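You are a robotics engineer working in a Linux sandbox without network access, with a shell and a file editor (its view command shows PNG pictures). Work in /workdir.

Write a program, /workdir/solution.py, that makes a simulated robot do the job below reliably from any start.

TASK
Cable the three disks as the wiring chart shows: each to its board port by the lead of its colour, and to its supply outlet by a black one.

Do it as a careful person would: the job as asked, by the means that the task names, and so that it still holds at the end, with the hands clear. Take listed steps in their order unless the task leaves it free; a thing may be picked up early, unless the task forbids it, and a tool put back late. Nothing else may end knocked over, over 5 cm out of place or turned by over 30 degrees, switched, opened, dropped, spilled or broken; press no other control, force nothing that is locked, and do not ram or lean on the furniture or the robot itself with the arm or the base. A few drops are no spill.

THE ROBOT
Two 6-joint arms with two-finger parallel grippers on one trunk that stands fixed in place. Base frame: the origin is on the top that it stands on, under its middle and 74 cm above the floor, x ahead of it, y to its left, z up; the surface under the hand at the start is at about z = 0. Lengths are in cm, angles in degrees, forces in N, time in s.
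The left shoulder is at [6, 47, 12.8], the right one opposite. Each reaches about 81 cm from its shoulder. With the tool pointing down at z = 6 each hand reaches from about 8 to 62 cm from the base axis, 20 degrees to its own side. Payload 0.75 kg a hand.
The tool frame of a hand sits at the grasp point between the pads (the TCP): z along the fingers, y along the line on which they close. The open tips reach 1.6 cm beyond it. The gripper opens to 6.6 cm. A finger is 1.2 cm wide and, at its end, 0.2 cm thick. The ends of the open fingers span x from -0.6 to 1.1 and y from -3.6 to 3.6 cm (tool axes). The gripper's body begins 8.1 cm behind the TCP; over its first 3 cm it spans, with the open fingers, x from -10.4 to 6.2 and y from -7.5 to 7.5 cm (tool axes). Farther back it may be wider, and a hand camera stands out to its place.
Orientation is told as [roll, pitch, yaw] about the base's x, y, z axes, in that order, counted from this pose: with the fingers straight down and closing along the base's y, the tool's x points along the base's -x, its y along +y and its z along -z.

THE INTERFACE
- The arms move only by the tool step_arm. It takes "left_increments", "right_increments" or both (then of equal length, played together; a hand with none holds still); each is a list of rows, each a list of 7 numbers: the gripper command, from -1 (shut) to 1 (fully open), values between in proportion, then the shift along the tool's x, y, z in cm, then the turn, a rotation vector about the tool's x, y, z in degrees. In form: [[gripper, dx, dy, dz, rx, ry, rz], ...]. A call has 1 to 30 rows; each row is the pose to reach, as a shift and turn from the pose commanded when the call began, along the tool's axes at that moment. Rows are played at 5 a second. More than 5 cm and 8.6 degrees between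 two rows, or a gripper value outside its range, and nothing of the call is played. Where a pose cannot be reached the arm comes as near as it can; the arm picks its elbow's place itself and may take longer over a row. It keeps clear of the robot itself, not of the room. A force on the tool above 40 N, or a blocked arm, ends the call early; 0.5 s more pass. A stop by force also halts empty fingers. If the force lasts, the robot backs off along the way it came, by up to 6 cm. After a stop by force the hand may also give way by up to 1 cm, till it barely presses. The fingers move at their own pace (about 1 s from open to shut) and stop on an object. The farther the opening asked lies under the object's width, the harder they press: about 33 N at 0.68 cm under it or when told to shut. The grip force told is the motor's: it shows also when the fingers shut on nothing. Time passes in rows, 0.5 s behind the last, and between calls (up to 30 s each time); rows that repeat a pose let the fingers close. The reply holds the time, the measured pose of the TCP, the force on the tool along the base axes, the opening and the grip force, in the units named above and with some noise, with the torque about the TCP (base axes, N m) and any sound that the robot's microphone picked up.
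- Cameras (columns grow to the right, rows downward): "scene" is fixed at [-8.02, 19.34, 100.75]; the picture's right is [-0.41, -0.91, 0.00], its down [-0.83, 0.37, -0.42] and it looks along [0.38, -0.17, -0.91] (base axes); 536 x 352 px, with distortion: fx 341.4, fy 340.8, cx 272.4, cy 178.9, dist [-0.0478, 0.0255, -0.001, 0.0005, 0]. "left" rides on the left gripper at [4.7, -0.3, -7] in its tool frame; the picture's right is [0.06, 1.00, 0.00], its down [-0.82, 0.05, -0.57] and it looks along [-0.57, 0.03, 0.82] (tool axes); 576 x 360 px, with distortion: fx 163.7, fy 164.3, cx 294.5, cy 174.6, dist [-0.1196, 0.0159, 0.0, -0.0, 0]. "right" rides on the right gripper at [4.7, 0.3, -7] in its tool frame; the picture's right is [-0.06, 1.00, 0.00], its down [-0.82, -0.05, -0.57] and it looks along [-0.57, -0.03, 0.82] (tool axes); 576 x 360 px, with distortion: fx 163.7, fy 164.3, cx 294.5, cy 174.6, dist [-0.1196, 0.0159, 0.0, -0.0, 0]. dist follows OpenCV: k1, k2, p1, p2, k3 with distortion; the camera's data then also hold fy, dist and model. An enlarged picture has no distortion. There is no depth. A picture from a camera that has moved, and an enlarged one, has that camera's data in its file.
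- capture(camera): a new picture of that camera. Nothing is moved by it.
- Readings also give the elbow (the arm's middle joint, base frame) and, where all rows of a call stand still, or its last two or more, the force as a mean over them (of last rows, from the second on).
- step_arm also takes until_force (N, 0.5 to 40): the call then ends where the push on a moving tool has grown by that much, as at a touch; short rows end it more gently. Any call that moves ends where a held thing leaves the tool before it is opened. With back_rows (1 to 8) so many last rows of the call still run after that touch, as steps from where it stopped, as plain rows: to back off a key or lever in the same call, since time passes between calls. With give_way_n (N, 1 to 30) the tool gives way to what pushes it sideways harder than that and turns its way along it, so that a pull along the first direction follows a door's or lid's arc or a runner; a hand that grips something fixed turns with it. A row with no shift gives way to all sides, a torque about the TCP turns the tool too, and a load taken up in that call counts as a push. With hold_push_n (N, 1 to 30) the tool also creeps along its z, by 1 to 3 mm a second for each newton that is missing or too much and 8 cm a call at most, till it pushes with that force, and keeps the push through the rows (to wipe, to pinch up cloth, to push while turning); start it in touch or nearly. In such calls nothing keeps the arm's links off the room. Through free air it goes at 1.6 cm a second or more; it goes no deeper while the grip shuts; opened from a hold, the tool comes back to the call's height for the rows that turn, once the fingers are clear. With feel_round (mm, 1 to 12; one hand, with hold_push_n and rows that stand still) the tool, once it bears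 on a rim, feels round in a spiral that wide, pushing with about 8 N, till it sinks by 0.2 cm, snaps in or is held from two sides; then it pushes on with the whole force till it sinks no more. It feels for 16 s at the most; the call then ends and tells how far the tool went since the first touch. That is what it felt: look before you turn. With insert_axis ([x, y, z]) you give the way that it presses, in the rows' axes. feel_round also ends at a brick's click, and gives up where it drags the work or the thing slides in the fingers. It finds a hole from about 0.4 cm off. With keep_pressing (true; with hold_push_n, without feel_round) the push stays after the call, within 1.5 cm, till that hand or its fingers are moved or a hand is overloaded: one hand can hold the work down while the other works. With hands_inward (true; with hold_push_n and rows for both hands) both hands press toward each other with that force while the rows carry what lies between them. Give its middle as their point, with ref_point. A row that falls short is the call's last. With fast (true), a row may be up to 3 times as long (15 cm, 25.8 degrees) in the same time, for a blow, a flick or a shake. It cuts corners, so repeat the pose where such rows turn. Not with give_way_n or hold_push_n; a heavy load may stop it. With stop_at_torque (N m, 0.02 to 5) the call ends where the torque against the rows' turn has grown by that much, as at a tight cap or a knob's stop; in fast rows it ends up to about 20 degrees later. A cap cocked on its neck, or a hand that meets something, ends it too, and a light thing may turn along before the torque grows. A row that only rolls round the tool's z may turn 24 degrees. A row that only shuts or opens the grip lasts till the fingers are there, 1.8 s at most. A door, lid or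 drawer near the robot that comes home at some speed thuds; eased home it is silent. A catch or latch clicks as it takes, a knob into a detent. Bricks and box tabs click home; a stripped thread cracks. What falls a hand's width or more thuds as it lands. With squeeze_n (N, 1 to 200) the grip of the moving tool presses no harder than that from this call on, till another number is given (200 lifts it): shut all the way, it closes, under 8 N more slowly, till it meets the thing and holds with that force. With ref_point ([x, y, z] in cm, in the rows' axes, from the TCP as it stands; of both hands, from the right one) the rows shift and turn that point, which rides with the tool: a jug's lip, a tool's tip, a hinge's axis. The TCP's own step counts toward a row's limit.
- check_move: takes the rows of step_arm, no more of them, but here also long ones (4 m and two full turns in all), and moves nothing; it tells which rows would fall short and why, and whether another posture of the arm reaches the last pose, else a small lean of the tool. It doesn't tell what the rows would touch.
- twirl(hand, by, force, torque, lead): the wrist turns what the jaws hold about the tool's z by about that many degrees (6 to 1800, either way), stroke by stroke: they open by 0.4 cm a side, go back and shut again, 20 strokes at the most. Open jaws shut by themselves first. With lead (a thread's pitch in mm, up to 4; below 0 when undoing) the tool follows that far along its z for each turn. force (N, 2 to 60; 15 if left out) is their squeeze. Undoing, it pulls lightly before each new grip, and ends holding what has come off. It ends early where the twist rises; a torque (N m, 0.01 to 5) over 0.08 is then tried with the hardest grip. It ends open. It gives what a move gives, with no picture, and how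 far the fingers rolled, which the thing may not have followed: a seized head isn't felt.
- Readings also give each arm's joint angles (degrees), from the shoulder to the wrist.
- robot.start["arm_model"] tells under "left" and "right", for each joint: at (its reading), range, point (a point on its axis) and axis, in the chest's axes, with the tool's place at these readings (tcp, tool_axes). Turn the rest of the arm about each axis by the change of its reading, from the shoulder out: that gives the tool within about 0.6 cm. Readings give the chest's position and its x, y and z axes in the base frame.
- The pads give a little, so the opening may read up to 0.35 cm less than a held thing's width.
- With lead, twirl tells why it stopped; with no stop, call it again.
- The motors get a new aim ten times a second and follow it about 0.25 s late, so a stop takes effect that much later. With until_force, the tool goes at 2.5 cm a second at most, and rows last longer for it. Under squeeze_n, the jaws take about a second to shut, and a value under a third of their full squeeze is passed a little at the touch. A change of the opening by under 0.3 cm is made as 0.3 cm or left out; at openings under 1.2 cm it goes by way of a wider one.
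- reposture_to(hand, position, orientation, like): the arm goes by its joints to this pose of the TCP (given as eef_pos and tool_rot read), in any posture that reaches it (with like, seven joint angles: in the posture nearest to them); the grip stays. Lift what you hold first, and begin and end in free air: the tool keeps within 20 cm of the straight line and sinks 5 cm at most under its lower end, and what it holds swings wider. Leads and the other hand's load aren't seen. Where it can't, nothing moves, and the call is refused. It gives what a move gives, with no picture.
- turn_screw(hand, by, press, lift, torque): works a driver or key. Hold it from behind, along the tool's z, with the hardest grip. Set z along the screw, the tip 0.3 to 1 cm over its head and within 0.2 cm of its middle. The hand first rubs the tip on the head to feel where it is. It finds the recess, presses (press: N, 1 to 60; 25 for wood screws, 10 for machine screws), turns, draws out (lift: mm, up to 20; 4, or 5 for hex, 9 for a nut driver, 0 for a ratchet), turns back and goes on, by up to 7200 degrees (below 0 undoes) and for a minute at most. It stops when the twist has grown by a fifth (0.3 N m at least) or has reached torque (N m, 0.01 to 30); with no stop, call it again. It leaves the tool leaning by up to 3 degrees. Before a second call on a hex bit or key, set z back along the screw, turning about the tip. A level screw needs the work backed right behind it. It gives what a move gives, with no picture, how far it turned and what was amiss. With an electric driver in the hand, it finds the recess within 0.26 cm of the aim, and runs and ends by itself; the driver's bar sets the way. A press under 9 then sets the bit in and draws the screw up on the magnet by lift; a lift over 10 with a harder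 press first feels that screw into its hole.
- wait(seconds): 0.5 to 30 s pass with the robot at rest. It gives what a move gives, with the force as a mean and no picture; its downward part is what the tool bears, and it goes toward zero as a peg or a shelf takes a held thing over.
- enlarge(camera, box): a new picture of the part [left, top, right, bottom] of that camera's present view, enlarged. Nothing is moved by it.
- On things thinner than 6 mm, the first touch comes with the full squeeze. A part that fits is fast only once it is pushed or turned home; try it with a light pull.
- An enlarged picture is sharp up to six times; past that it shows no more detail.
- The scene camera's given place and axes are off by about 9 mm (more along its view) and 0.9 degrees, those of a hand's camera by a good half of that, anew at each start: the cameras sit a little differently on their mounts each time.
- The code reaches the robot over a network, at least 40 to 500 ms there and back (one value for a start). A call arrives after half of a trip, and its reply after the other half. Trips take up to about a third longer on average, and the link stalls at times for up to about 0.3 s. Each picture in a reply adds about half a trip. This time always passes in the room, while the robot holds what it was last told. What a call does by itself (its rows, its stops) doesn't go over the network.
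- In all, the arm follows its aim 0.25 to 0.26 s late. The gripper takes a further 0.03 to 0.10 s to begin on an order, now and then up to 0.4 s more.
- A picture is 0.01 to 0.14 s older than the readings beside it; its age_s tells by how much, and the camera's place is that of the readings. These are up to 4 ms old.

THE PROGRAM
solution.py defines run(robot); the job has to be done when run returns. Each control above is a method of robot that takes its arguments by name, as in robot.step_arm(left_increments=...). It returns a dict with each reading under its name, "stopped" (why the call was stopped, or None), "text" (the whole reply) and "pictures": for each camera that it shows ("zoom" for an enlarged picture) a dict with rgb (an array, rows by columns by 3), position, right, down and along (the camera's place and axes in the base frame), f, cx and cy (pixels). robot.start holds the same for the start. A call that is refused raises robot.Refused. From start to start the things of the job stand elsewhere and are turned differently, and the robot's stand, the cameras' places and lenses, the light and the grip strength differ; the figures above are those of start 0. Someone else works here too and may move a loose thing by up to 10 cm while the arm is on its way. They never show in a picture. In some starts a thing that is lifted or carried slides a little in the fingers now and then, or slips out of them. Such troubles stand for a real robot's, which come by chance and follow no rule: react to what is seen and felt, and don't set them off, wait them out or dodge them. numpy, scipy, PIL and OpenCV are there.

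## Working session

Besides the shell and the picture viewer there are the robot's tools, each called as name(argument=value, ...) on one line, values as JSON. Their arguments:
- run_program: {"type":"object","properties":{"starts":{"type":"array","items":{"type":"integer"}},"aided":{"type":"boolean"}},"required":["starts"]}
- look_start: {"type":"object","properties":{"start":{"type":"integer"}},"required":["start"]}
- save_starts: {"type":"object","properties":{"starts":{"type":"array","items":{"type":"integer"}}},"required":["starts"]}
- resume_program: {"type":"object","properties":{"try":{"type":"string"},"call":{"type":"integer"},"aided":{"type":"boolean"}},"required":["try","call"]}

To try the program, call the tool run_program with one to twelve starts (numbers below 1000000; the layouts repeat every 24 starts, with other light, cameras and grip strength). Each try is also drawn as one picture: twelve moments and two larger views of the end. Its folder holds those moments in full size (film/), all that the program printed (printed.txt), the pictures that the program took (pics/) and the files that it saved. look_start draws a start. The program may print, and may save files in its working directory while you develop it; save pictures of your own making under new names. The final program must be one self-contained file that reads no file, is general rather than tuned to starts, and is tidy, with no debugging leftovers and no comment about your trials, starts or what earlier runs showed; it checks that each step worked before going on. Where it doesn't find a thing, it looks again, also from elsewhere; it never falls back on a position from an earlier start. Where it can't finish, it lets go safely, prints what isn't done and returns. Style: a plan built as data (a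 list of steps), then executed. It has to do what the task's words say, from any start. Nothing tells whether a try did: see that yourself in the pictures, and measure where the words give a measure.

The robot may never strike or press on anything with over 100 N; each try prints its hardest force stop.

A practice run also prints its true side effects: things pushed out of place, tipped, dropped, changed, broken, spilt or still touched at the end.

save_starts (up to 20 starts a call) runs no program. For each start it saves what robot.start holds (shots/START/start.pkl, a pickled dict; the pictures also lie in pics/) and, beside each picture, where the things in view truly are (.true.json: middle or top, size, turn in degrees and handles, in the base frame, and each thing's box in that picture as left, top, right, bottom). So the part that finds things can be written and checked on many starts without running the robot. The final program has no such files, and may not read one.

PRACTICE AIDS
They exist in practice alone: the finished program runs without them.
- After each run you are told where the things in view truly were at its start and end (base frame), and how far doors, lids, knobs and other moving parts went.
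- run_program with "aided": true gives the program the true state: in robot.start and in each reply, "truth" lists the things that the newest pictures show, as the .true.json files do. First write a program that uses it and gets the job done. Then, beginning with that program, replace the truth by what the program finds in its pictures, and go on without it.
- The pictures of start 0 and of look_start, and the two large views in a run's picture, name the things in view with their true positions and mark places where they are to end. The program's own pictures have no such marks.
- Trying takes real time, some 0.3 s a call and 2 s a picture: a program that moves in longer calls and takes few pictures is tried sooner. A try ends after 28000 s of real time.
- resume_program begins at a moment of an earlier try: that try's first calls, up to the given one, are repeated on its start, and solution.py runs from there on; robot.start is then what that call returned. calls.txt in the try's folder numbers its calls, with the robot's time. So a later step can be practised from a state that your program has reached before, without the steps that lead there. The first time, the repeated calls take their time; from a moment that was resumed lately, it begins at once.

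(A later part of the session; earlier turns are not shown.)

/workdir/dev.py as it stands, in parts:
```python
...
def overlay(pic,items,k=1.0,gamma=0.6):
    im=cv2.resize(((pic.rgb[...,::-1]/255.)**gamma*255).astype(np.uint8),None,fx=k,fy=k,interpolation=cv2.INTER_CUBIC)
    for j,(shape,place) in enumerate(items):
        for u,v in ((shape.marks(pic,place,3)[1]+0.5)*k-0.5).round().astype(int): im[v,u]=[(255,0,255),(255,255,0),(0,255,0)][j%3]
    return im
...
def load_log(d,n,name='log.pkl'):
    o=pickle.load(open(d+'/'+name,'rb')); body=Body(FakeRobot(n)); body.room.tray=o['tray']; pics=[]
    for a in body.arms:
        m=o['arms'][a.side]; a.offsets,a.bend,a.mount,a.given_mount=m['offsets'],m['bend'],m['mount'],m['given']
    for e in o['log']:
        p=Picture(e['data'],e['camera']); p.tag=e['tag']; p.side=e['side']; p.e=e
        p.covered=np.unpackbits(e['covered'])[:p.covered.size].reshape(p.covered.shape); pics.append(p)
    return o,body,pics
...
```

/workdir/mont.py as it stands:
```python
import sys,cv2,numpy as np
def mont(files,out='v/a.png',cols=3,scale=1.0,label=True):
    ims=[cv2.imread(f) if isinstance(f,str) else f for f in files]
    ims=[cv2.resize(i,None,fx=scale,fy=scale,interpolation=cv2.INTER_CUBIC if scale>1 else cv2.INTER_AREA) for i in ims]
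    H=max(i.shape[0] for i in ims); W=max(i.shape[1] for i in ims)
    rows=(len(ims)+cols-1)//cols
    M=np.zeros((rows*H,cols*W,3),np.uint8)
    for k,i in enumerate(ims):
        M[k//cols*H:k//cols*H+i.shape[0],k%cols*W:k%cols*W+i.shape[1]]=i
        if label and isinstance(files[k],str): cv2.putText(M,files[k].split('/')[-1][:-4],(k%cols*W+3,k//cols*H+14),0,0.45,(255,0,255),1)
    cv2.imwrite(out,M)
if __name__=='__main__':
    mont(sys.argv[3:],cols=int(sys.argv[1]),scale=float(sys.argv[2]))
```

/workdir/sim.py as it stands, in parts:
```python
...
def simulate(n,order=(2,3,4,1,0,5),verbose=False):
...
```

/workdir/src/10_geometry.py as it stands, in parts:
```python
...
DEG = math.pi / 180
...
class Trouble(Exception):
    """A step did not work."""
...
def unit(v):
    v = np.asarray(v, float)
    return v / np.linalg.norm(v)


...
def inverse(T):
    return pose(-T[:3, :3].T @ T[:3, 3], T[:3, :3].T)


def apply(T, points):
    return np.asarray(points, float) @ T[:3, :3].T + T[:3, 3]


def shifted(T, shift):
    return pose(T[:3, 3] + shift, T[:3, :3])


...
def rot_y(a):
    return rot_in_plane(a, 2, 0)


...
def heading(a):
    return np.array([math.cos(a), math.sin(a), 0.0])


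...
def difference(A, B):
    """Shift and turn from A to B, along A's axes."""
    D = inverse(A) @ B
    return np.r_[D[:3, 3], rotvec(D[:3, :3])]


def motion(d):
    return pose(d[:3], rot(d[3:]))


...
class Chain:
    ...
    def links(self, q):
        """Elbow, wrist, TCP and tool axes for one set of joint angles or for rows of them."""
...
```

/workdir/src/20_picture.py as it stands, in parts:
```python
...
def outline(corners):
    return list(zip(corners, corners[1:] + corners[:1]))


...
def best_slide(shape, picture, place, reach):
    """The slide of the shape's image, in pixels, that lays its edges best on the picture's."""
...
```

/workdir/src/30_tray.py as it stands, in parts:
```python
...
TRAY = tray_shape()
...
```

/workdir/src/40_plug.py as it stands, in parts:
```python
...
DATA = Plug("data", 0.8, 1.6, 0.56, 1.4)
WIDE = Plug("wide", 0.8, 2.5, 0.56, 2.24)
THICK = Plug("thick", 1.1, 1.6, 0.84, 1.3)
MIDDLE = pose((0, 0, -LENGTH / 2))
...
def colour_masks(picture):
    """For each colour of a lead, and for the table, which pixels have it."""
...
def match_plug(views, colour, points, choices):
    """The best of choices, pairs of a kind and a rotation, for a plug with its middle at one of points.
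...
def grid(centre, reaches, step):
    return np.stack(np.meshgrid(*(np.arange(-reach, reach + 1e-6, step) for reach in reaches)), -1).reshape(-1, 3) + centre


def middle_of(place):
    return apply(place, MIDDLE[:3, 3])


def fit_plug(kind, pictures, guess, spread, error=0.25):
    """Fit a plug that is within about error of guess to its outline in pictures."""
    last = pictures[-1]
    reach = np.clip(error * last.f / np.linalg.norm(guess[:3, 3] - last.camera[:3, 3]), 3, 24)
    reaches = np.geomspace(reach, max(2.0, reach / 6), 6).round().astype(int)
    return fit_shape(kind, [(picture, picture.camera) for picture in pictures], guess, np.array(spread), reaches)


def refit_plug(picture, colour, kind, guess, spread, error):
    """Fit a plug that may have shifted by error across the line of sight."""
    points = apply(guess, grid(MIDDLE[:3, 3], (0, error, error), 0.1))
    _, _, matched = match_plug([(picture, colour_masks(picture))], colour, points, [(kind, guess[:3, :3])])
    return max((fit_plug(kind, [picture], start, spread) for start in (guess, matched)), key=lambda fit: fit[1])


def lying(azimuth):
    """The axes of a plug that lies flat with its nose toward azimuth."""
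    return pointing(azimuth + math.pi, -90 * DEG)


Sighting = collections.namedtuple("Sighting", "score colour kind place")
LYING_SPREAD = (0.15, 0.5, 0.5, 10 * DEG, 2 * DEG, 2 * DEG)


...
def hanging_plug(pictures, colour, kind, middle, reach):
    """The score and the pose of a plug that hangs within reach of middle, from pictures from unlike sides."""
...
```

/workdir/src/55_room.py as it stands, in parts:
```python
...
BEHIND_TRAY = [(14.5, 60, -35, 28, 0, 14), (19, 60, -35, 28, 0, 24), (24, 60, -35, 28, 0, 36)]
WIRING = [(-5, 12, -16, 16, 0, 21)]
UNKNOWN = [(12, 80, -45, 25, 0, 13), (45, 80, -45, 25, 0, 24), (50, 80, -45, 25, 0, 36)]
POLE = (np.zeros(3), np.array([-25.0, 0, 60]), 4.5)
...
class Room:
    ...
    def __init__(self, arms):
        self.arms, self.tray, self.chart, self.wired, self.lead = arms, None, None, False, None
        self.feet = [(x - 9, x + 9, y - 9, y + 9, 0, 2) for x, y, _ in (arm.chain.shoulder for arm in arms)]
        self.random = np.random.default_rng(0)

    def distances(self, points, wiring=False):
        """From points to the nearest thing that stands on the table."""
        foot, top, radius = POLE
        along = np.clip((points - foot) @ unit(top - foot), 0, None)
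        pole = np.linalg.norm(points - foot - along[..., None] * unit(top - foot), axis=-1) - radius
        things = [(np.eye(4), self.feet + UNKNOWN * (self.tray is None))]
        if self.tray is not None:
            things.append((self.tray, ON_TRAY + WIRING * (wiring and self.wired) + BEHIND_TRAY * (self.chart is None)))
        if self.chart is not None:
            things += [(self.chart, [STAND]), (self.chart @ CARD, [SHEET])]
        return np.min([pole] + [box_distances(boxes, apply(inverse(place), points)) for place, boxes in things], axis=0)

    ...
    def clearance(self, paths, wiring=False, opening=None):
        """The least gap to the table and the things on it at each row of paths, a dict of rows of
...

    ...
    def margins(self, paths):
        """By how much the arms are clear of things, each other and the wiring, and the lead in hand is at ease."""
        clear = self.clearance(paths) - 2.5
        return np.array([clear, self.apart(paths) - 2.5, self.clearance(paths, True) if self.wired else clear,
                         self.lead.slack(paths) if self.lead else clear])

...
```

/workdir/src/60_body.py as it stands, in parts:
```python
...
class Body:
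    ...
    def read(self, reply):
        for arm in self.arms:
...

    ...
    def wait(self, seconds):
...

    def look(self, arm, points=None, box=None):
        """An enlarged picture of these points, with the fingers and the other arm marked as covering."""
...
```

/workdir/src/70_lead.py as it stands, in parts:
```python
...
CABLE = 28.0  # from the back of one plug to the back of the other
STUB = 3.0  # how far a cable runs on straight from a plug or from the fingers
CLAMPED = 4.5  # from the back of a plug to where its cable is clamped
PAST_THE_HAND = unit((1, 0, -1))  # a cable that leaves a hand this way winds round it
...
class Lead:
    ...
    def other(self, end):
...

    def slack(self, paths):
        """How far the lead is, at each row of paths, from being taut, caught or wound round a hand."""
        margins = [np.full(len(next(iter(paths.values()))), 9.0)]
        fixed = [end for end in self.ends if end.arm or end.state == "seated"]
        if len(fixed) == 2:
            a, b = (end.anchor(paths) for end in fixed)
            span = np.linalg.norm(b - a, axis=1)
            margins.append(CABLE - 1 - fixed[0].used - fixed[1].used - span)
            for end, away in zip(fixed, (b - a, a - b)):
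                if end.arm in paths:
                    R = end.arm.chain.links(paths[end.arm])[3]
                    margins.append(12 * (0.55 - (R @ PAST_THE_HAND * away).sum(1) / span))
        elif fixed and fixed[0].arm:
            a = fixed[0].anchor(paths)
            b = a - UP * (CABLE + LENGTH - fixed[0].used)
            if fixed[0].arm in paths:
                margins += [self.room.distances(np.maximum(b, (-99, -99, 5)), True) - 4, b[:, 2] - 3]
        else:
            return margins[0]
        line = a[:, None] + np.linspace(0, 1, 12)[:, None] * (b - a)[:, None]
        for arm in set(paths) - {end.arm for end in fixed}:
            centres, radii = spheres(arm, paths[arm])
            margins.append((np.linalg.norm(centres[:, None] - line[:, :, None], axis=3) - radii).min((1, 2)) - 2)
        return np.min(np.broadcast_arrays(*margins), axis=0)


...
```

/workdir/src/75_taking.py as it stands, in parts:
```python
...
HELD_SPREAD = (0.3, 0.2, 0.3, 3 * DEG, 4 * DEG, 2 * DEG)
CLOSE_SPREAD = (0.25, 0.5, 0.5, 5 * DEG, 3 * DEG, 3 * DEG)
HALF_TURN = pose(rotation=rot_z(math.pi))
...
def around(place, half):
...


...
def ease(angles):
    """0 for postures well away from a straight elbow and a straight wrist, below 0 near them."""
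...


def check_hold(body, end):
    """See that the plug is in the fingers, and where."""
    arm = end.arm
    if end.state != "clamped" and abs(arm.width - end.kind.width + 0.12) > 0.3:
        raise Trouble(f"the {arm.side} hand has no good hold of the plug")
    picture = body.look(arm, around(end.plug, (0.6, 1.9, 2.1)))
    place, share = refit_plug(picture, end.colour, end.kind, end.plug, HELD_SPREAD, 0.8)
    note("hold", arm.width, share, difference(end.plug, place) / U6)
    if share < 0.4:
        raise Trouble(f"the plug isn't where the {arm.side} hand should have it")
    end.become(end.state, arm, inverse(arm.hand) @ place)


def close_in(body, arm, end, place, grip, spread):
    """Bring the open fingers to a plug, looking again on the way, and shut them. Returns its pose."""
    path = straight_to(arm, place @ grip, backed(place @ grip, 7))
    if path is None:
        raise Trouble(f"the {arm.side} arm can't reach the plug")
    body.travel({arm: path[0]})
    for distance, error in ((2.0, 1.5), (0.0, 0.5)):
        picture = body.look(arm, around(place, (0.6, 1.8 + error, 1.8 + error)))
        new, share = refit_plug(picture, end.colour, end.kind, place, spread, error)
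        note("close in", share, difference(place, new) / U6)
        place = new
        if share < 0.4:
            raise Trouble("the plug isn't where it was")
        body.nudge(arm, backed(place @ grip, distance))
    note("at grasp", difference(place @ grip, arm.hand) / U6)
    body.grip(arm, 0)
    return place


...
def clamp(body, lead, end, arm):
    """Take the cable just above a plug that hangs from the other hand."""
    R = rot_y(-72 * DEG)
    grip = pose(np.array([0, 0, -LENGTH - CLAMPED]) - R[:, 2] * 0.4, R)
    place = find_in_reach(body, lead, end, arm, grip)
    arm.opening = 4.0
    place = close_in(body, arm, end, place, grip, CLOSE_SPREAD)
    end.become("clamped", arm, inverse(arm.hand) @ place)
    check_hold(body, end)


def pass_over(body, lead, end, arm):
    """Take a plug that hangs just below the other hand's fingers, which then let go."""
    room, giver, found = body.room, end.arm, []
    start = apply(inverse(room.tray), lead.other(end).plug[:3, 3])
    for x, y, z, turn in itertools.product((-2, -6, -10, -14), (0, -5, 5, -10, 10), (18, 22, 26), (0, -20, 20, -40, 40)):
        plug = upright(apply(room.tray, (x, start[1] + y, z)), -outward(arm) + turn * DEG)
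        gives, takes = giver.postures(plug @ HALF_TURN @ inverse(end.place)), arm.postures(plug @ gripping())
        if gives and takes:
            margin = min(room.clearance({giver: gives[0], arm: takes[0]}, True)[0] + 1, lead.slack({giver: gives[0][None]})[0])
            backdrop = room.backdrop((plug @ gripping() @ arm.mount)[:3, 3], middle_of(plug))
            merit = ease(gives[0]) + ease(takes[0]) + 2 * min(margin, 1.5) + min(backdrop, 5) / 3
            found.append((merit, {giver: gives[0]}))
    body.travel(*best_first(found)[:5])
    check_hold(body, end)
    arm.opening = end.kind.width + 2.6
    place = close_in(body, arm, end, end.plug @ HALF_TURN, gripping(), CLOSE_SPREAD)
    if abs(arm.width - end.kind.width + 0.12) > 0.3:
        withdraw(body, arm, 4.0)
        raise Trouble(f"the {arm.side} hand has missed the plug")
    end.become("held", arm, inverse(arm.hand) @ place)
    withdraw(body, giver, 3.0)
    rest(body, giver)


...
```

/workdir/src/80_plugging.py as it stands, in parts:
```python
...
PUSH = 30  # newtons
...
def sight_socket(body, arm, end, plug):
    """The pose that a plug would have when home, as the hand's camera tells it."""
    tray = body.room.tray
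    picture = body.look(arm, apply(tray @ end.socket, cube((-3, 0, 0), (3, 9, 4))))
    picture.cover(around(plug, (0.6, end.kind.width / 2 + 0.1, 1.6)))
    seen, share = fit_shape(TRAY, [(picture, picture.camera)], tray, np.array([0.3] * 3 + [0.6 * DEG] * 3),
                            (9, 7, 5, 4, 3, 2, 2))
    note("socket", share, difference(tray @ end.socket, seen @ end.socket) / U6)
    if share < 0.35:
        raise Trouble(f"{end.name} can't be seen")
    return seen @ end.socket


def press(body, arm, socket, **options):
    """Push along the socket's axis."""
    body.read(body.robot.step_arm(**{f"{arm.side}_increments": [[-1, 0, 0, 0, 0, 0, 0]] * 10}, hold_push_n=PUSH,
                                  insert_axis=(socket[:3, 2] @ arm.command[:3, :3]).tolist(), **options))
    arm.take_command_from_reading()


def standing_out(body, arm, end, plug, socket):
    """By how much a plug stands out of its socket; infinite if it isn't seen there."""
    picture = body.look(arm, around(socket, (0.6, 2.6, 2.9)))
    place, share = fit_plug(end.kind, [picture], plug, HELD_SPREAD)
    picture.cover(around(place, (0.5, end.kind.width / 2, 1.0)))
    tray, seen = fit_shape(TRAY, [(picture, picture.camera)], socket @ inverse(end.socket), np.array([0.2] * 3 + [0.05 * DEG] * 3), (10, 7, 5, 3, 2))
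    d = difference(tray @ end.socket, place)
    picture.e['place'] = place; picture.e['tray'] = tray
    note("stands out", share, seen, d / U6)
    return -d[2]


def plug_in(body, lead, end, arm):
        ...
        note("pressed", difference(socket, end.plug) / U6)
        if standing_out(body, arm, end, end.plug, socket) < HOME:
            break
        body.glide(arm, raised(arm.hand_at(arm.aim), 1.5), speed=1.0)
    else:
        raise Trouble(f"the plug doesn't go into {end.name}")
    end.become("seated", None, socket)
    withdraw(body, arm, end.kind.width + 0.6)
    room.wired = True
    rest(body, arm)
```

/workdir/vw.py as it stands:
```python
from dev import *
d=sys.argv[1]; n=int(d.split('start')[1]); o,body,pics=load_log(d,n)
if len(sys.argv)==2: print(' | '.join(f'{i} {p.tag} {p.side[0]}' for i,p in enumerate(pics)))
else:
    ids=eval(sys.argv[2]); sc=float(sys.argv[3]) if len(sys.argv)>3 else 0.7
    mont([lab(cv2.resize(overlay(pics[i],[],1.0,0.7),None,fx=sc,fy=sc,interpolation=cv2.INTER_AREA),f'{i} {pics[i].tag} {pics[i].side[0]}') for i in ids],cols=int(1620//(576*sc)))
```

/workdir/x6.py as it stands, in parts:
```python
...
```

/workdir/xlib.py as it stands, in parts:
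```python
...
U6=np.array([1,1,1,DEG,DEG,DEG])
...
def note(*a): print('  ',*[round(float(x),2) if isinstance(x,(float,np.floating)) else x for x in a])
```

run_program(starts=[0], aided=true)

```text
start 0: the program ran to its end; ended at 319 s after 128 calls; force stops 0; side effects: rig black3 lead a is still touched; rig black3 lead is still touched; picture: runs/020_start0/film.png
truly, at the start (base frame, cm): red data lead middle [11.9, 16.0, 0.2]; red data plug middle [11.5, 6.5, 0.4], turned 102.0 degrees; red data plug middle [16.2, 7.5, 0.4], turned 102.0 degrees; black power lead middle [15.4, -26.2, 0.3]; black power plug middle [12.4, -17.1, 0.4], turned -86.0 degrees; black power plug middle [17.2, -16.8, 0.6], turned -86.0 degrees; yellow data lead middle [33.0, 27.6, 0.2]; yellow data plug middle [27.8, 19.7, 0.4], turned 71.0 degrees; yellow data plug middle [32.3, 18.1, 0.4], turned 71.0 degrees; black power lead middle [35.9, -38.6, 0.3]; black power plug middle [30.0, -31.2, 0.4], turned -66.0 degrees; black power plug middle [34.3, -29.2, 0.6], turned -66.0 degrees; blue data lead middle [42.3, 29.7, 0.2]; blue data plug middle [38.9, 21.8, 0.4], turned 96.0 degrees; blue data plug middle [43.7, 21.0, 0.4], turned 71.0 degrees; black power lead middle [43.3, -35.7, 0.3]
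truly, at the end (base frame, cm): red data lead middle [11.9, 16.0, 0.2]; red data plug middle [11.5, 6.5, 0.4], turned 102.0 degrees; red data plug middle [16.2, 7.5, 0.4], turned 102.0 degrees; black power lead middle [15.4, -26.2, 0.3]; black power plug middle [12.4, -17.1, 0.4], turned -86.0 degrees; black power plug middle [17.2, -16.8, 0.6], turned -86.0 degrees; yellow data lead middle [38.1, 2.3, 15.8]; yellow data plug middle [34.5, 3.1, 3.4], turned -1.0 degrees; yellow data plug middle [43.5, -3.3, 12.8], turned -179.0 degrees; black power lead middle [35.9, -38.6, 0.3]; black power plug middle [30.0, -31.2, 0.4], turned -66.0 degrees; black power plug middle [34.3, -29.2, 0.6], turned -66.0 degrees; blue data lead middle [42.3, 29.7, 0.2]; blue data plug middle [38.9, 21.8, 0.4], turned 96.0 degrees; blue data plug middle [43.7, 21.0, 0.4], turned 71.0 degrees; black power lead middle [13.0, 11.8, 28.7]
('red', 1, 1), 2: ('yellow', 2, 2), 3: ('blue', 3, 3)} [ 50.24 -15.4    0.12] [34.27 -5.06  0.03] 0.42
   [('redd', 0.61, [11.0, 7.0]), ('redd', 0.82, [16.0, 8.0]), ('yeld', 0.82, [32.0, 18.0]), ('yeld', 0.79, [27.0, 20.0]), ('blud', 0.79, [43.0, 21.0]), ('blud', 0.79, [39.0, 22.0]), ('blaw', 0.88, [12.0, -17.0]), ('blat', 0.87, [17.0, -17.0]), ('blaw', 0.87, [30.0, -31.0]), ('blat', 0.84, [34.0, -29.0]), ('blaw', 0.84, [41.0, -26.0]), ('blat', 0.77, [46.0, -26.0])]
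pick left board port 2 7
   close in 0.95 [-0.   -0.   -0.24 -0.09  0.02  0.15]
   close in 0.99 [-0.03  0.05 -0.04 -0.03 -0.45  0.01]
   at grasp [-0.01 -0.15 -0.05  0.14  0.6  -0.01]
   hold 1.48 1.0 [-0.03 -0.14  0.05  0.33 -0.43  0.04]
take right the data socket of disk 2 10
   meeting [17.27 -6.   17.  ] -90.0 [ 71.99   1.87  83.83 111.48  19.4   70.76]
   hanging 0.67 [ 1.63 -0.08 -0.36] [ 0.09 -0.   -1.  ] -4.37
   close in 0.96 [ 0.09  0.01 -0.1  -0.05  1.31  1.29]
   close in 0.99 [ 0.04  0.04 -0.04  0.07  0.5   0.91]
   at grasp [ 0.06  0.07  0.15 -0.08  0.33  0.26]
   hold 1.48 0.99 [ 0.    0.06 -0.02 -0.33 -0.45  0.2 ]
plug_in right the data socket of disk 2 15
   hold 1.48 0.99 [-0.   -0.01  0.    0.24  0.39 -0.08]
   socket 0.9 [-0.05 -0.06 -0.08  0.09  0.02 -0.04]
   err [ 0.   -0.03 -1.11 -0.24  0.25  0.04]
   pressed [-0.28  0.1  -0.03 -1.26 -2.9  -0.57]
   stands out 0.4 0.78 [-0.18  0.03 -0.02 -1.2  -3.21 -0.49]
plug_in left board port 2 18
   hold 1.48 0.89 [-0.01  0.01  0.   -0.16 -1.22  0.05]
   socket 0.64 [-0.13  0.15 -0.09  0.38  0.28  0.23]
   err [ 0.13  0.11 -1.17 -0.11  0.33 -0.21]
   err [-0.08  0.13 -1.02 -0.5  -0.05  0.14]
   err [-0.03  0.05 -0.97 -0.12  0.12 -0.2 ]
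   pressed [-0.07 -0.05  0.06  2.7  -2.7   0.97]
   stands out 0.6 0.54 [-0.12 -0.04  0.29  1.67 -2.32  1.31]
pick right the power socket of disk 2 21
   close in 0.8 [-0.1   0.03 -0.07 -0.02  0.16 -0.08]
   close in 0.84 [-0.01 -0.01 -0.    0.05 -0.15 -0.03]
   at grasp [-0.06 -0.   -0.06  0.08 -0.2   0.48]
   hold 2.39 0.78 [ 0.03  0.1   0.04 -0.53 -0.32  0.32]
clamp left supply outlet 2 24
   meeting [13.27 12.   11.  ] 90.0 [ 80.02  11.45  82.54 145.44  17.72  34.78]
   hanging 0.55 [ 3.22 -0.13  2.06] [ 0.24 -0.12 -0.96] 8.93
   close in 0.87 [-0.03 -0.84 -0.11 -1.27  1.37  1.89]
   close in 0.61 [-0.06  0.75 -0.14 -1.14  1.36 -1.28]
   at grasp [ 0.2  -0.01  0.01  0.36  0.56 -0.11]
   hold 0.26 0.16 [-0.04 -0.14  0.03 -1.5   0.64 -0.13]
TROUBLE the plug isn't where the left hand should have it
```

View /workdir/runs/020_start0/film.png

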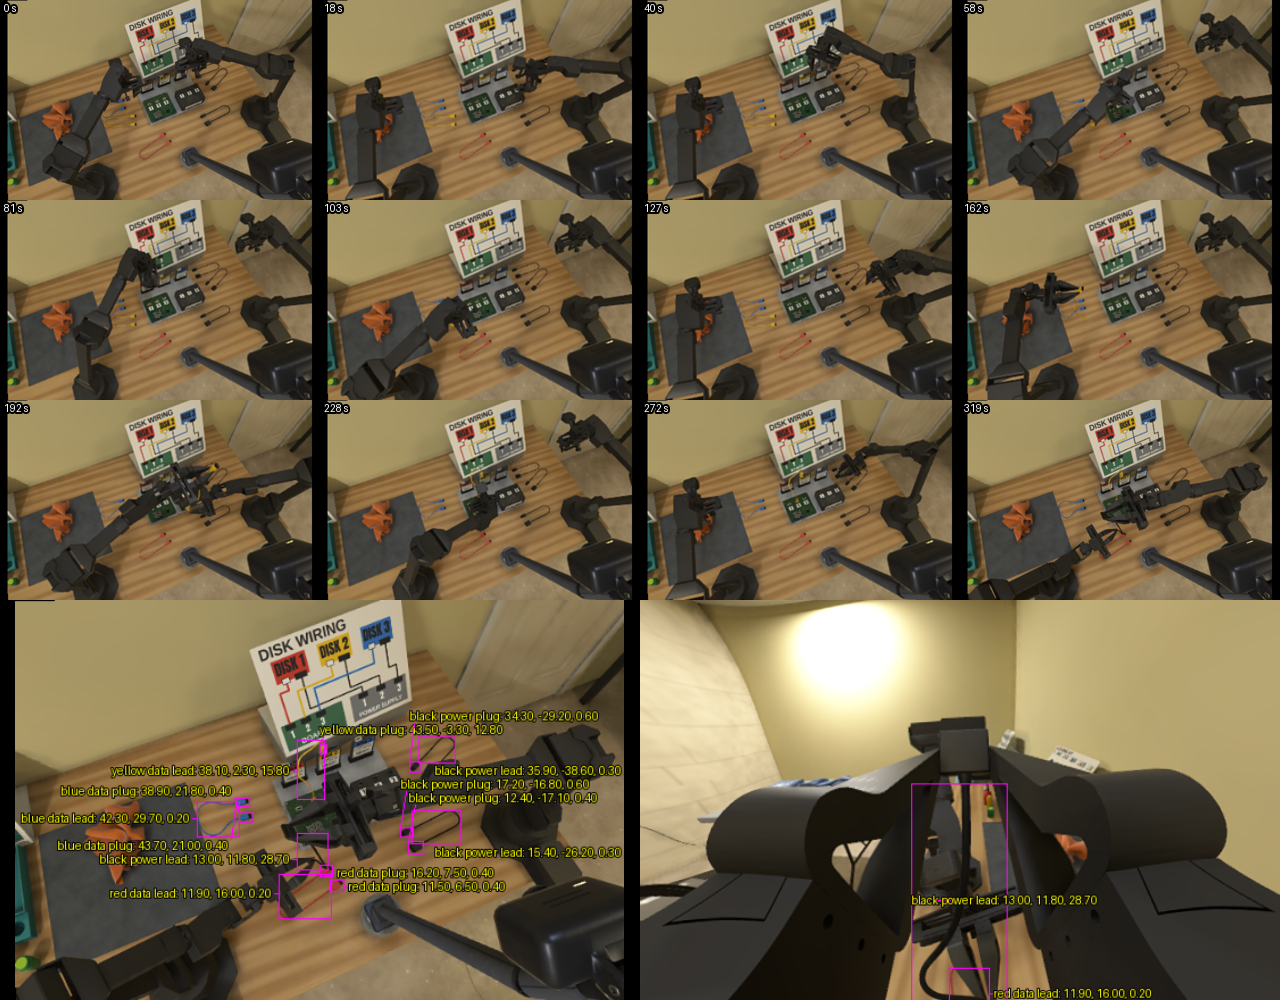

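```bash
cd /workdir && python3 vw.py runs/020_start0 "range(15,30)" 0.7
```

```text
Traceback (most recent call last):
  File "/workdir/vw.py", line 6, in <module>
    mont([lab(cv2.resize(overlay(pics[i],[],1.0,0.7),None,fx=sc,fy=sc,interpolation=cv2.INTER_AREA),f'{i} {pics[i].tag} {pics[i].side[0]}') for i in ids],cols=int(1620//(576*sc)))
                                 ~~~~^^^
IndexError: list index out of range
```

```bash
cd /workdir && python3 vw.py runs/020_start0 "range(15,29)" 0.7
```

```text
(no output)
```

View /workdir/v/a.png

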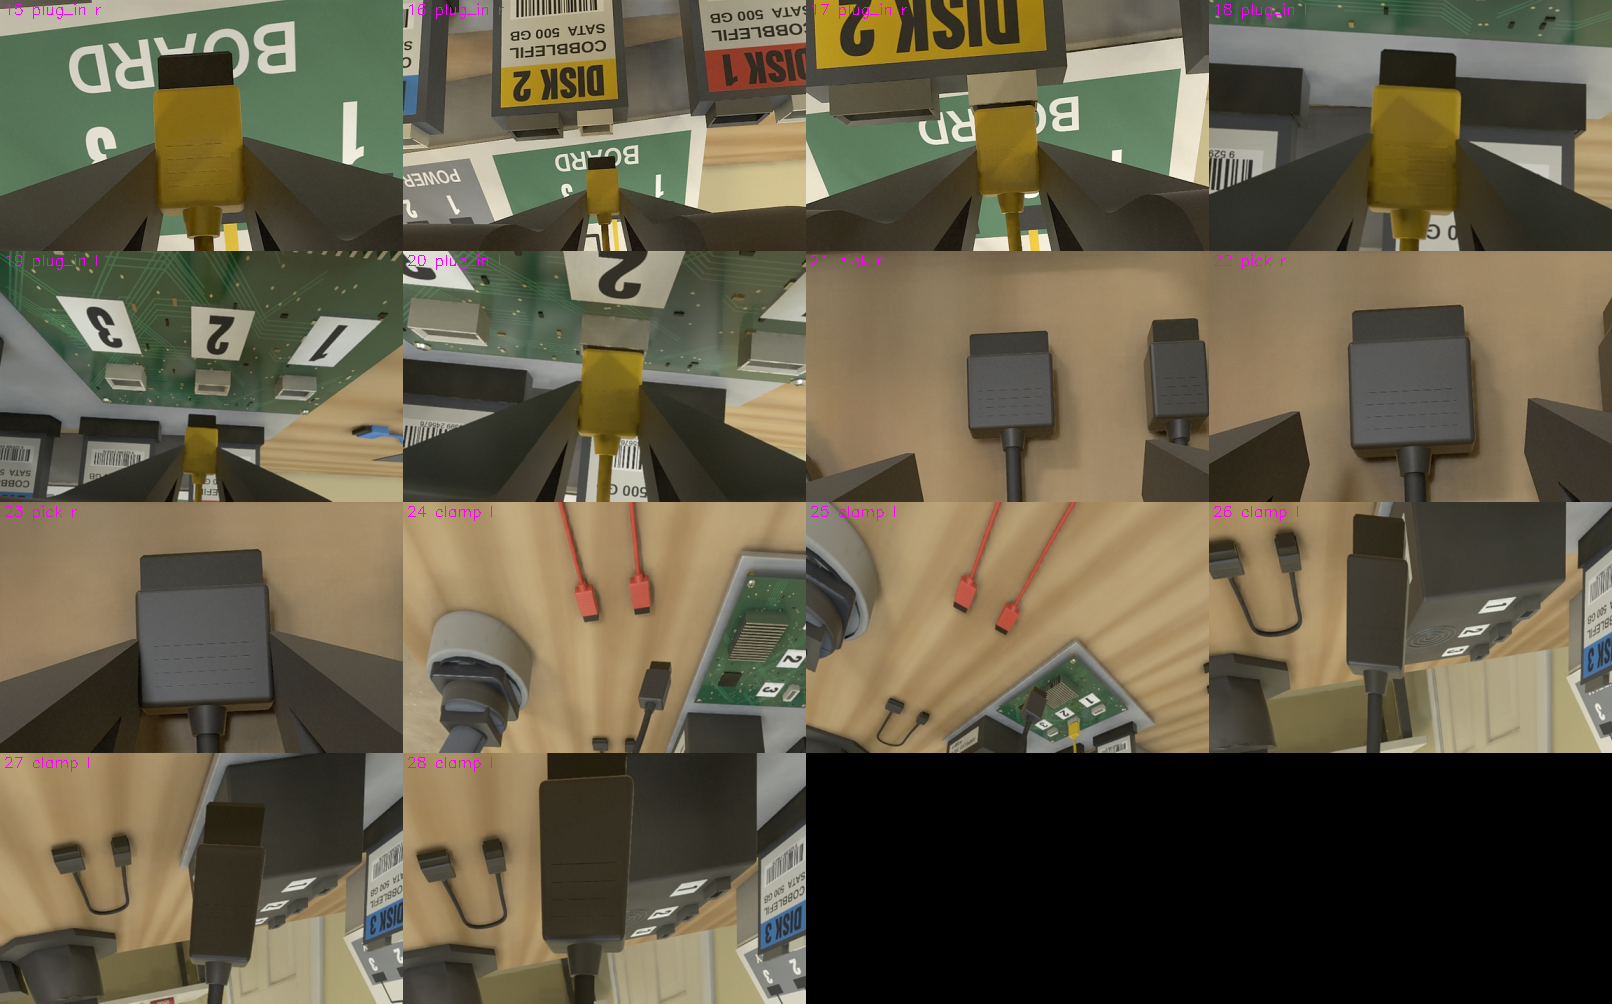

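```bash
cd /workdir && cat > t8.py <<'E'
from dev import *
o,body,pics=load_log('runs/020_start0',0)
sc,pl=hanging_plug(pics[24:26],'black',THICK,np.array([13.27,12,11]),6.0); print(sc,middle_of(pl),pl[:3,:3])
if pl[:3,0]@heading(-90*DEG)>0: pl=pl@HALF_TURN
ims=[overlay(p,[(THICK,inverse(p.camera)@pl)],1.0,0.5) for p in pics[24:26]]
for p,err in zip(pics[26:29],(1.5,.5,.8)):
    new,sh=refit_plug(p,'black',THICK,pl,CLOSE_SPREAD,err); print(sh,difference(pl,new)/np.r_[1,1,1,DEG,DEG,DEG])
    ims.append(overlay(p,[(THICK,inverse(p.camera)@pl),(THICK,inverse(p.camera)@new)],1.0,0.5)); pl=new
    print(np.linalg.norm(middle_of(pl)-p.camera[:3,3]))
ims.append(np.uint8(np.dstack([colour_masks(pics[26])['black']]*3)*255))
mont(ims,cols=3)
E
python3 t8.py
```

```text
0.5559749338361951 [16.49 11.86 13.06] [[-0.16  0.96  0.24]
 [ 0.97  0.19 -0.12]
 [-0.16  0.22 -0.96]]
0.8736842105263158 [-0.04 -0.85 -0.11 -1.13  1.41  2.03]
16.129615644672107
0.631578947368421 [-0.07  0.75 -0.17 -1.06  1.19 -1.15]
10.87937331518068
0.2980769230769231 [ 0.12 -0.2   0.09 -0.62 -0.6  -0.67]
8.799048246512204
```

View /workdir/v/a.png

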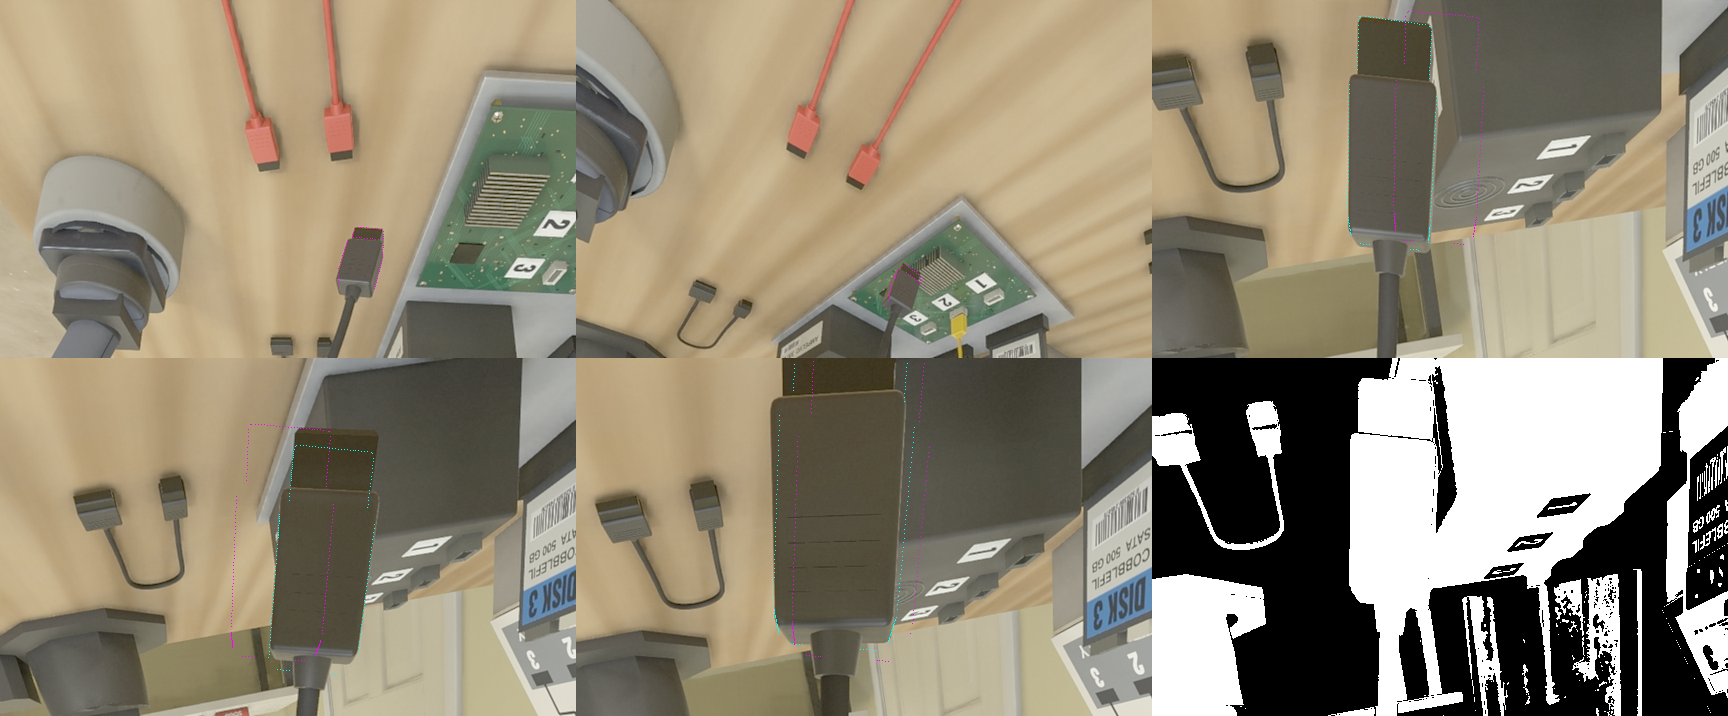

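```bash
cd /workdir && export OMP_NUM_THREADS=1; cat > t7.py <<'E'
import sys; sys.argv=['x','()','d']
from sim import *
simulate(12,(2,3),True)
E
python3 t7.py
```

```text
   way False 12.4 [('right', array([ 12., -22., 105.,   0.,  88.,  12.]), array([ 45., -19., 113.,  28.,  43., -38.]))]
[[10.1 10.1 10.1 10.1 10.1 10.1 10.2 10.2 10.2]
 [22.3 19.5 16.9 14.7 11.9  8.7  5.7  3.2  1.4]
 [12.6 12.6  9.4  6.4  4.3  4.   4.2  4.8  5.6]
 [-1.1 -1.1 -1.1 -1.1 -1.1 -1.1 -1.1 -1.1 -1.1]]
12 [33.52 -6.96] 20s rows 532
   yel2: pick-l1 take-r0 plug-r0 plug-l1
   bla2: pick-r0 clam-l1 plug-r0 pass-r1 !!there is no free way for the arm @pass_over/close_in/travel
```

```bash
cd /workdir && python3 - <<'E'
f='src/40_plug.py'; s=open(f).read()
i=s.index('def refit_plug'); j=s.index('def lying')
s=s[:i]+'''def refit_plug(picture, colour, kind, guess, spread, error):
    """Fit a plug that may have shifted by error, seeking it by its colour and by its outline."""
    points = apply(guess, grid(MIDDLE[:3, 3], (0, error, error), 0.1))
    starts = [guess, match_plug([(picture, colour_masks(picture))], colour, points, [(kind, guess[:3, :3])])[2]]
    local = inverse(picture.camera) @ guess
    for depth in np.array([-1.5, 0, 1.5]) * spread[0]:
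        place = shifted(local, unit(middle_of(local)) * depth)
        scale = middle_of(place)[2] / picture.f
        slide, _ = best_slide(kind, picture, place, round(error / scale))
        starts.append(picture.camera @ shifted(place, (*(slide * scale), 0)))
    fits = [fit_plug(kind, [picture], start, spread) for start in starts]
    return fit_plug(kind, [picture], max(fits, key=lambda fit: fit[1])[0], spread, 0.12)


'''+s[j:]
open(f,'w').write(s)
E
cat > t8.py <<'E'
from dev import *
o,body,pics=load_log('runs/020_start0',0); U6=np.r_[1,1,1,DEG,DEG,DEG]; rng=np.random.default_rng(0)
sc,pl=hanging_plug(pics[24:26],'black',THICK,np.array([13.27,12,11]),6.0)
if pl[:3,0]@heading(-90*DEG)>0: pl=pl@HALF_TURN
ims=[]; SP=(0.5,0.5,0.5,5*DEG,5*DEG,5*DEG)
for p,err in zip(pics[26:29],(1.5,1.2,1.2)):
    t=time.time(); new,sh=refit_plug(p,'black',THICK,pl,SP,err); print(sh,difference(pl,new)/U6,time.time()-t)
    ims.append(overlay(p,[(THICK,inverse(p.camera)@new)],1.0,0.5)); pl=new
    for k in range(8):
        g=pl@motion(rng.uniform(-1,1,6)*np.r_[0.8,err*.7,err*.7,6,6,8]*U6); n2,s2=refit_plug(p,'black',THICK,g,SP,err); print('    ',round(s2,2),difference(pl,n2)/U6)
mont(ims,cols=3)
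E
python3 t8.py
```

```text
0.9101123595505618 [ 0.08 -0.84 -0.16 -1.22  5.57  2.47] 0.2980372905731201
     0.76 [-0.08 -0.02  0.07 -0.27  3.73  1.67]
     0.81 [ 0.05  0.    0.   -0.25  4.58 -0.56]
     0.83 [ 0.07  0.   -0.   -0.24  5.03 -0.44]
     0.81 [ 0.02  0.    0.01 -0.17  3.18 -0.35]
     0.79 [-0.    0.01  0.03 -0.51  4.66 -2.08]
     0.8 [ 0.02  0.    0.01 -0.12  2.37 -0.28]
     0.82 [ 0.    0.    0.01 -0.11  1.94 -0.33]
     0.85 [-0.    0.    0.01 -0.11  1.09 -0.16]
0.8865979381443299 [ 0.04  0.74  0.02 -0.78  3.57 -1.83] 0.15749478340148926
     0.78 [ 0.07  0.05 -0.   -0.    1.83 -8.23]
     0.83 [ 0.05  0.03 -0.    0.07  1.53 -5.49]
     0.77 [-0.04  0.    0.01 -0.08 -1.47  0.06]
     0.73 [-0.01  0.    0.01  0.05  0.45  0.3 ]
     0.75 [ 0.04 -0.   -0.01  0.12  1.59  0.12]
     0.75 [ 0.04 -0.   -0.01  0.1   1.54 -0.02]
     0.79 [-0.02  0.    0.   -0.06 -0.9  -0.09]
     0.6 [-0.28  0.02  0.27  1.11  6.49  6.38]
0.9111111111111111 [-0.11 -0.37  0.02  2.55  0.08 -2.15] 0.22848057746887207
     0.98 [ 0.01  0.03  0.    0.12 -0.9  -4.59]
     0.91 [-0.02 -0.04  0.23  0.03 -0.1   7.56]
     0.98 [ 0.02  0.03  0.    0.09 -0.51 -4.66]
     0.96 [ 0.02  0.03  0.26  0.05  0.29 -5.12]
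     0.98 [ 0.01  0.03 -0.    0.12 -0.97 -4.56]
     0.95 [ 0.02  0.03  0.25  0.11 -0.64 -4.63]
     0.91 [ 0.02 -0.04  0.23  0.03  0.4   7.15]
     0.98 [ 0.03  0.03 -0.    0.09 -0.2  -4.64]
```

View /workdir/v/a.png

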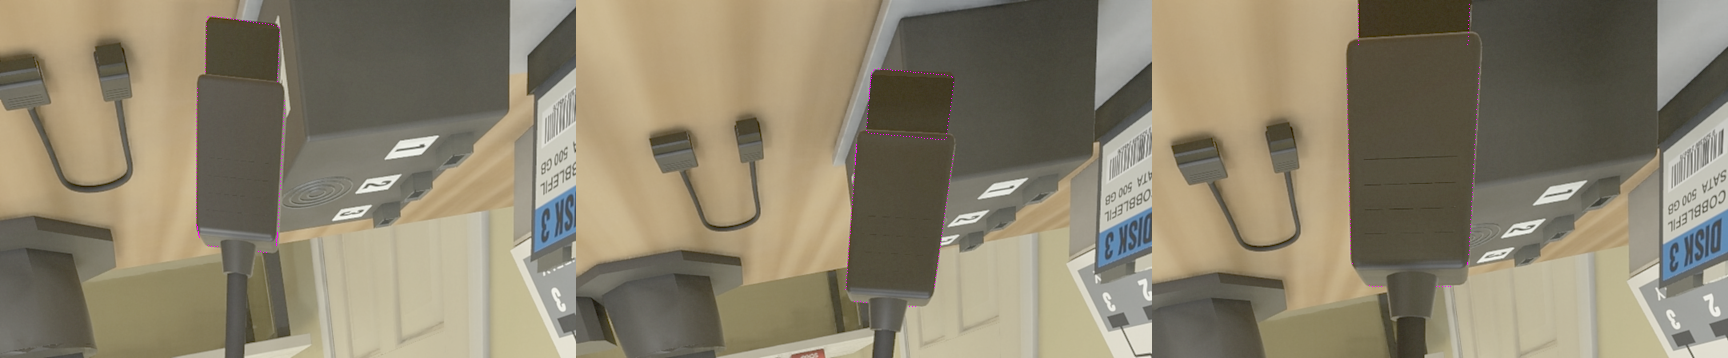

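```bash
cd /workdir && python3 - <<'E'
def sub(f,a,b,n=1):
    s=open(f).read(); assert a in s,(f,a); open(f,'w').write(s.replace(a,b))
f='src/55_room.py'
sub(f,"WIRING = [(-5, 12, -16, 16, 0, 21)]\n","")
sub(f,"self.arms, self.tray, self.chart, self.wired, self.lead = arms, None, None, False, None","self.arms, self.tray, self.chart, self.wiring, self.lead = arms, None, None, [], None")
sub(f,"ON_TRAY + WIRING * (wiring and self.wired) +","ON_TRAY + self.wiring * wiring +")
sub(f,"if self.wired else clear","if self.wiring else clear")
f='src/70_lead.py'
sub(f,"CLAMPED = 4.5","CLAMPED = 4.0")
sub(f,"""            margins.append(CABLE - 1 - fixed[0].used - fixed[1].used - span)
            for end, away in zip(fixed, (b - a, a - b)):
                if end.arm in paths:
                    R = end.arm.chain.links(paths[end.arm])[3]
                    margins.append(12 * (0.55 - (R @ PAST_THE_HAND * away).sum(1) / span))
""","""            for end, away in zip(fixed, (b - a, a - b)):
                if end.arm in paths:
                    R = end.arm.chain.links(paths[end.arm])[3]
                    margins += [CABLE - 1 - fixed[0].used - fixed[1].used - span,
                                12 * (0.55 - (R @ PAST_THE_HAND * away).sum(1) / span)]
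""")
sub(f,"""    def slack(self""","""    def arch(self):
        \"\"\"Boxes in the tray's frame in which the cable stands when both ends are seated.\"\"\"
        return [(x - 2, x + 2, y - 2, y + 2, 0, 21) for x, y in np.linspace(*(end.socket[:2, 3] for end in self.ends), 5)]

    def slack(self""")
f='src/80_plugging.py'
sub(f,"    room.wired = True\n","    room.wiring += lead.arch() * (other.state == \"seated\")\n")
sub(f,"""    body.read(body.robot.step_arm(**{f"{arm.side}_increments": [[-1, 0, 0, 0, 0, 0, 0]] * 10}, hold_push_n=PUSH,
                                  insert_axis=(socket[:3, 2] @ arm.command[:3, :3]).tolist(), **options))
""","""    reply = body.read(body.robot.step_arm(**{f"{arm.side}_increments": [[-1, 0, 0, 0, 0, 0, 0]] * 10}, hold_push_n=PUSH,
                                  insert_axis=(socket[:3, 2] @ arm.command[:3, :3]).tolist(), **options))
    note(reply["stopped"], [line for line in reply["text"].splitlines() if "sound" in line.lower() or "click" in line.lower()])
""")
f='src/75_taking.py'
sub(f,"CLOSE_SPREAD = (0.25, 0.5, 0.5, 5 * DEG, 3 * DEG, 3 * DEG)","CLOSE_SPREAD = (0.5, 0.5, 0.5, 5 * DEG, 3 * DEG, 4 * DEG)")
sub(f,"""    picture = body.look(arm, around(end.plug, (0.6, 1.9, 2.1)))
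    place, share = refit_plug(picture, end.colour, end.kind, end.plug, HELD_SPREAD, 0.8)
""","""    picture = body.look(arm, around(end.plug, (0.6, 2.2, 2.3)))
    spread = CLOSE_SPREAD if end.state == "clamped" else HELD_SPREAD
    place, share = refit_plug(picture, end.colour, end.kind, end.plug, spread, 0.9)
""")
sub(f,"""def close_in(""","""def at_rest(body, arm, end, place, spread, error):
    \"\"\"The pose of a plug within error of place, once two sightings agree; else the mean of several.\"\"\"
    seen = [place]
    while len(seen) < 7:
        picture = body.look(arm, around(seen[-1], (0.6, 1.8 + error, 1.8 + error)))
        place, share = refit_plug(picture, end.colour, end.kind, seen[-1], spread, error)
        note("close in", share, difference(seen[-1], place) / U6)
        if share < 0.4:
            raise Trouble("the plug isn't where it was")
        if np.linalg.norm(middle_of(place) - middle_of(seen[-1])) < 0.25:
            return place
        seen.append(place)
        error = max(error, 1.2)
        body.wait(0.7)
    return shifted(place, np.mean([middle_of(T) for T in seen[1:]], 0) - middle_of(place))


def close_in(""")
sub(f,"""    for distance, error in ((2.0, 1.5), (0.0, 0.5)):
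        picture = body.look(arm, around(place, (0.6, 1.8 + error, 1.8 + error)))
        new, share = refit_plug(picture, end.colour, end.kind, place, spread, error)
        note("close in", share, difference(place, new) / U6)
        place = new
        if share < 0.4:
            raise Trouble("the plug isn't where it was")
        body.nudge""","""    for distance, error in ((2.0, 1.5), (0.0, 0.9)):
        place = at_rest(body, arm, end, place, spread, error)
        body.nudge""")
sub(f,"R = rot_y(-72 * DEG)","R = rot_y(-66 * DEG)")
sub(f,"""            margin = min(room.clearance({giver: gives[0], arm: takes[0]}, True)[0] + 1, lead.slack({giver: gives[0][None]})[0])
""","""            goals = {giver: gives[0], arm: takes[0]}
            margin = min(room.clearance(goals)[0] - 2, lead.slack({giver: gives[0][None]})[0])
""")
sub(f,"""            merit = ease(gives[0]) + ease(takes[0]) + 2 * min(margin, 1.5) + min(backdrop, 5) / 3
            found.append((merit, {giver: gives[0]}))
""","""            merit = ease(gives[0]) + ease(takes[0]) + 3 * min(margin, 1) + min(room.clearance(goals, True)[0], 1)
            found.append((merit + min(backdrop, 5) / 3, {giver: gives[0]}))
""")
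sub(f,"(0, -5, 5, -10, 10), (18, 22, 26)","(0, -5, 5, -10, 10), (14, 17, 20, 24)")
E
cat >> xlib.py <<'E'
_refit=refit_plug
def refit_plug(picture,colour,kind,guess,spread,error):
    r=_refit(picture,colour,kind,guess,spread,error); picture.e.update(kind=kind.name,guess=guess,place=r[0],share=r[1],colour=colour); return r
E
python3 - <<'E'
s=open('/workdir/vw.py').read()
s=s.replace("overlay(pics[i],[],1.0,0.7)","overlay(pics[i],items(pics[i]),1.0,0.7)").replace("if len(sys.argv)==2","""def items(p):
    e=p.e; K={'data':DATA,'wide':WIDE,'thick':THICK}
    return ([(K[e['kind']],inverse(p.camera)@e['place'])] if 'kind' in e else [])+([(TRAY,inverse(p.camera)@e['tray'])] if 'tray' in e else [])
if len(sys.argv)==2""")
open('/workdir/vw.py','w').write(s)
s=open('/workdir/src/80_plugging.py').read()
s=s.replace("picture.e['place'] = place; picture.e['tray'] = tray","picture.e.update(place=place, tray=tray, kind=end.kind.name)").replace('''    note("socket", share''','''    picture.e.update(tray=seen)
    note("socket", share''')
open('/workdir/src/80_plugging.py','w').write(s)
E
export OMP_NUM_THREADS=1; python3 sim.py "(5,12)" v; ./build.sh xlib.py x6.py
```

```text
5 [23.01 -6.41] 42s rows 1763
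   yel2: pick-l0 take-r1 plug-l0 plug-r1
   bla2: pick-r0 clam-l1[5s] plug-r0[4s] pass-r1 plug-r1
   blu3: pick-l1 take-r0 plug-r0 plug-l1
   bla1: pick-r1 take-l0[8s] plug-l0 plug-r1
   red1: pick-l0 take-r1 plug-l0 plug-r1
   bla3: !!there is no way to fit the black lead @plan_lead
12 [33.52 -6.96] 24s rows 1492
   yel2: pick-l1 take-r0 plug-r0 plug-l1
   bla2: pick-r0 clam-l1 plug-r0 pass-r1 plug-r1
   blu3: pick-l1 take-r0 plug-r0 plug-l1
   bla1: pick-r1 take-l0 plug-l0 plug-r1
   red1: pick-l0 take-r1 plug-l0 plug-r1
   bla3: !!there is no way to fit the black lead @plan_lead
```

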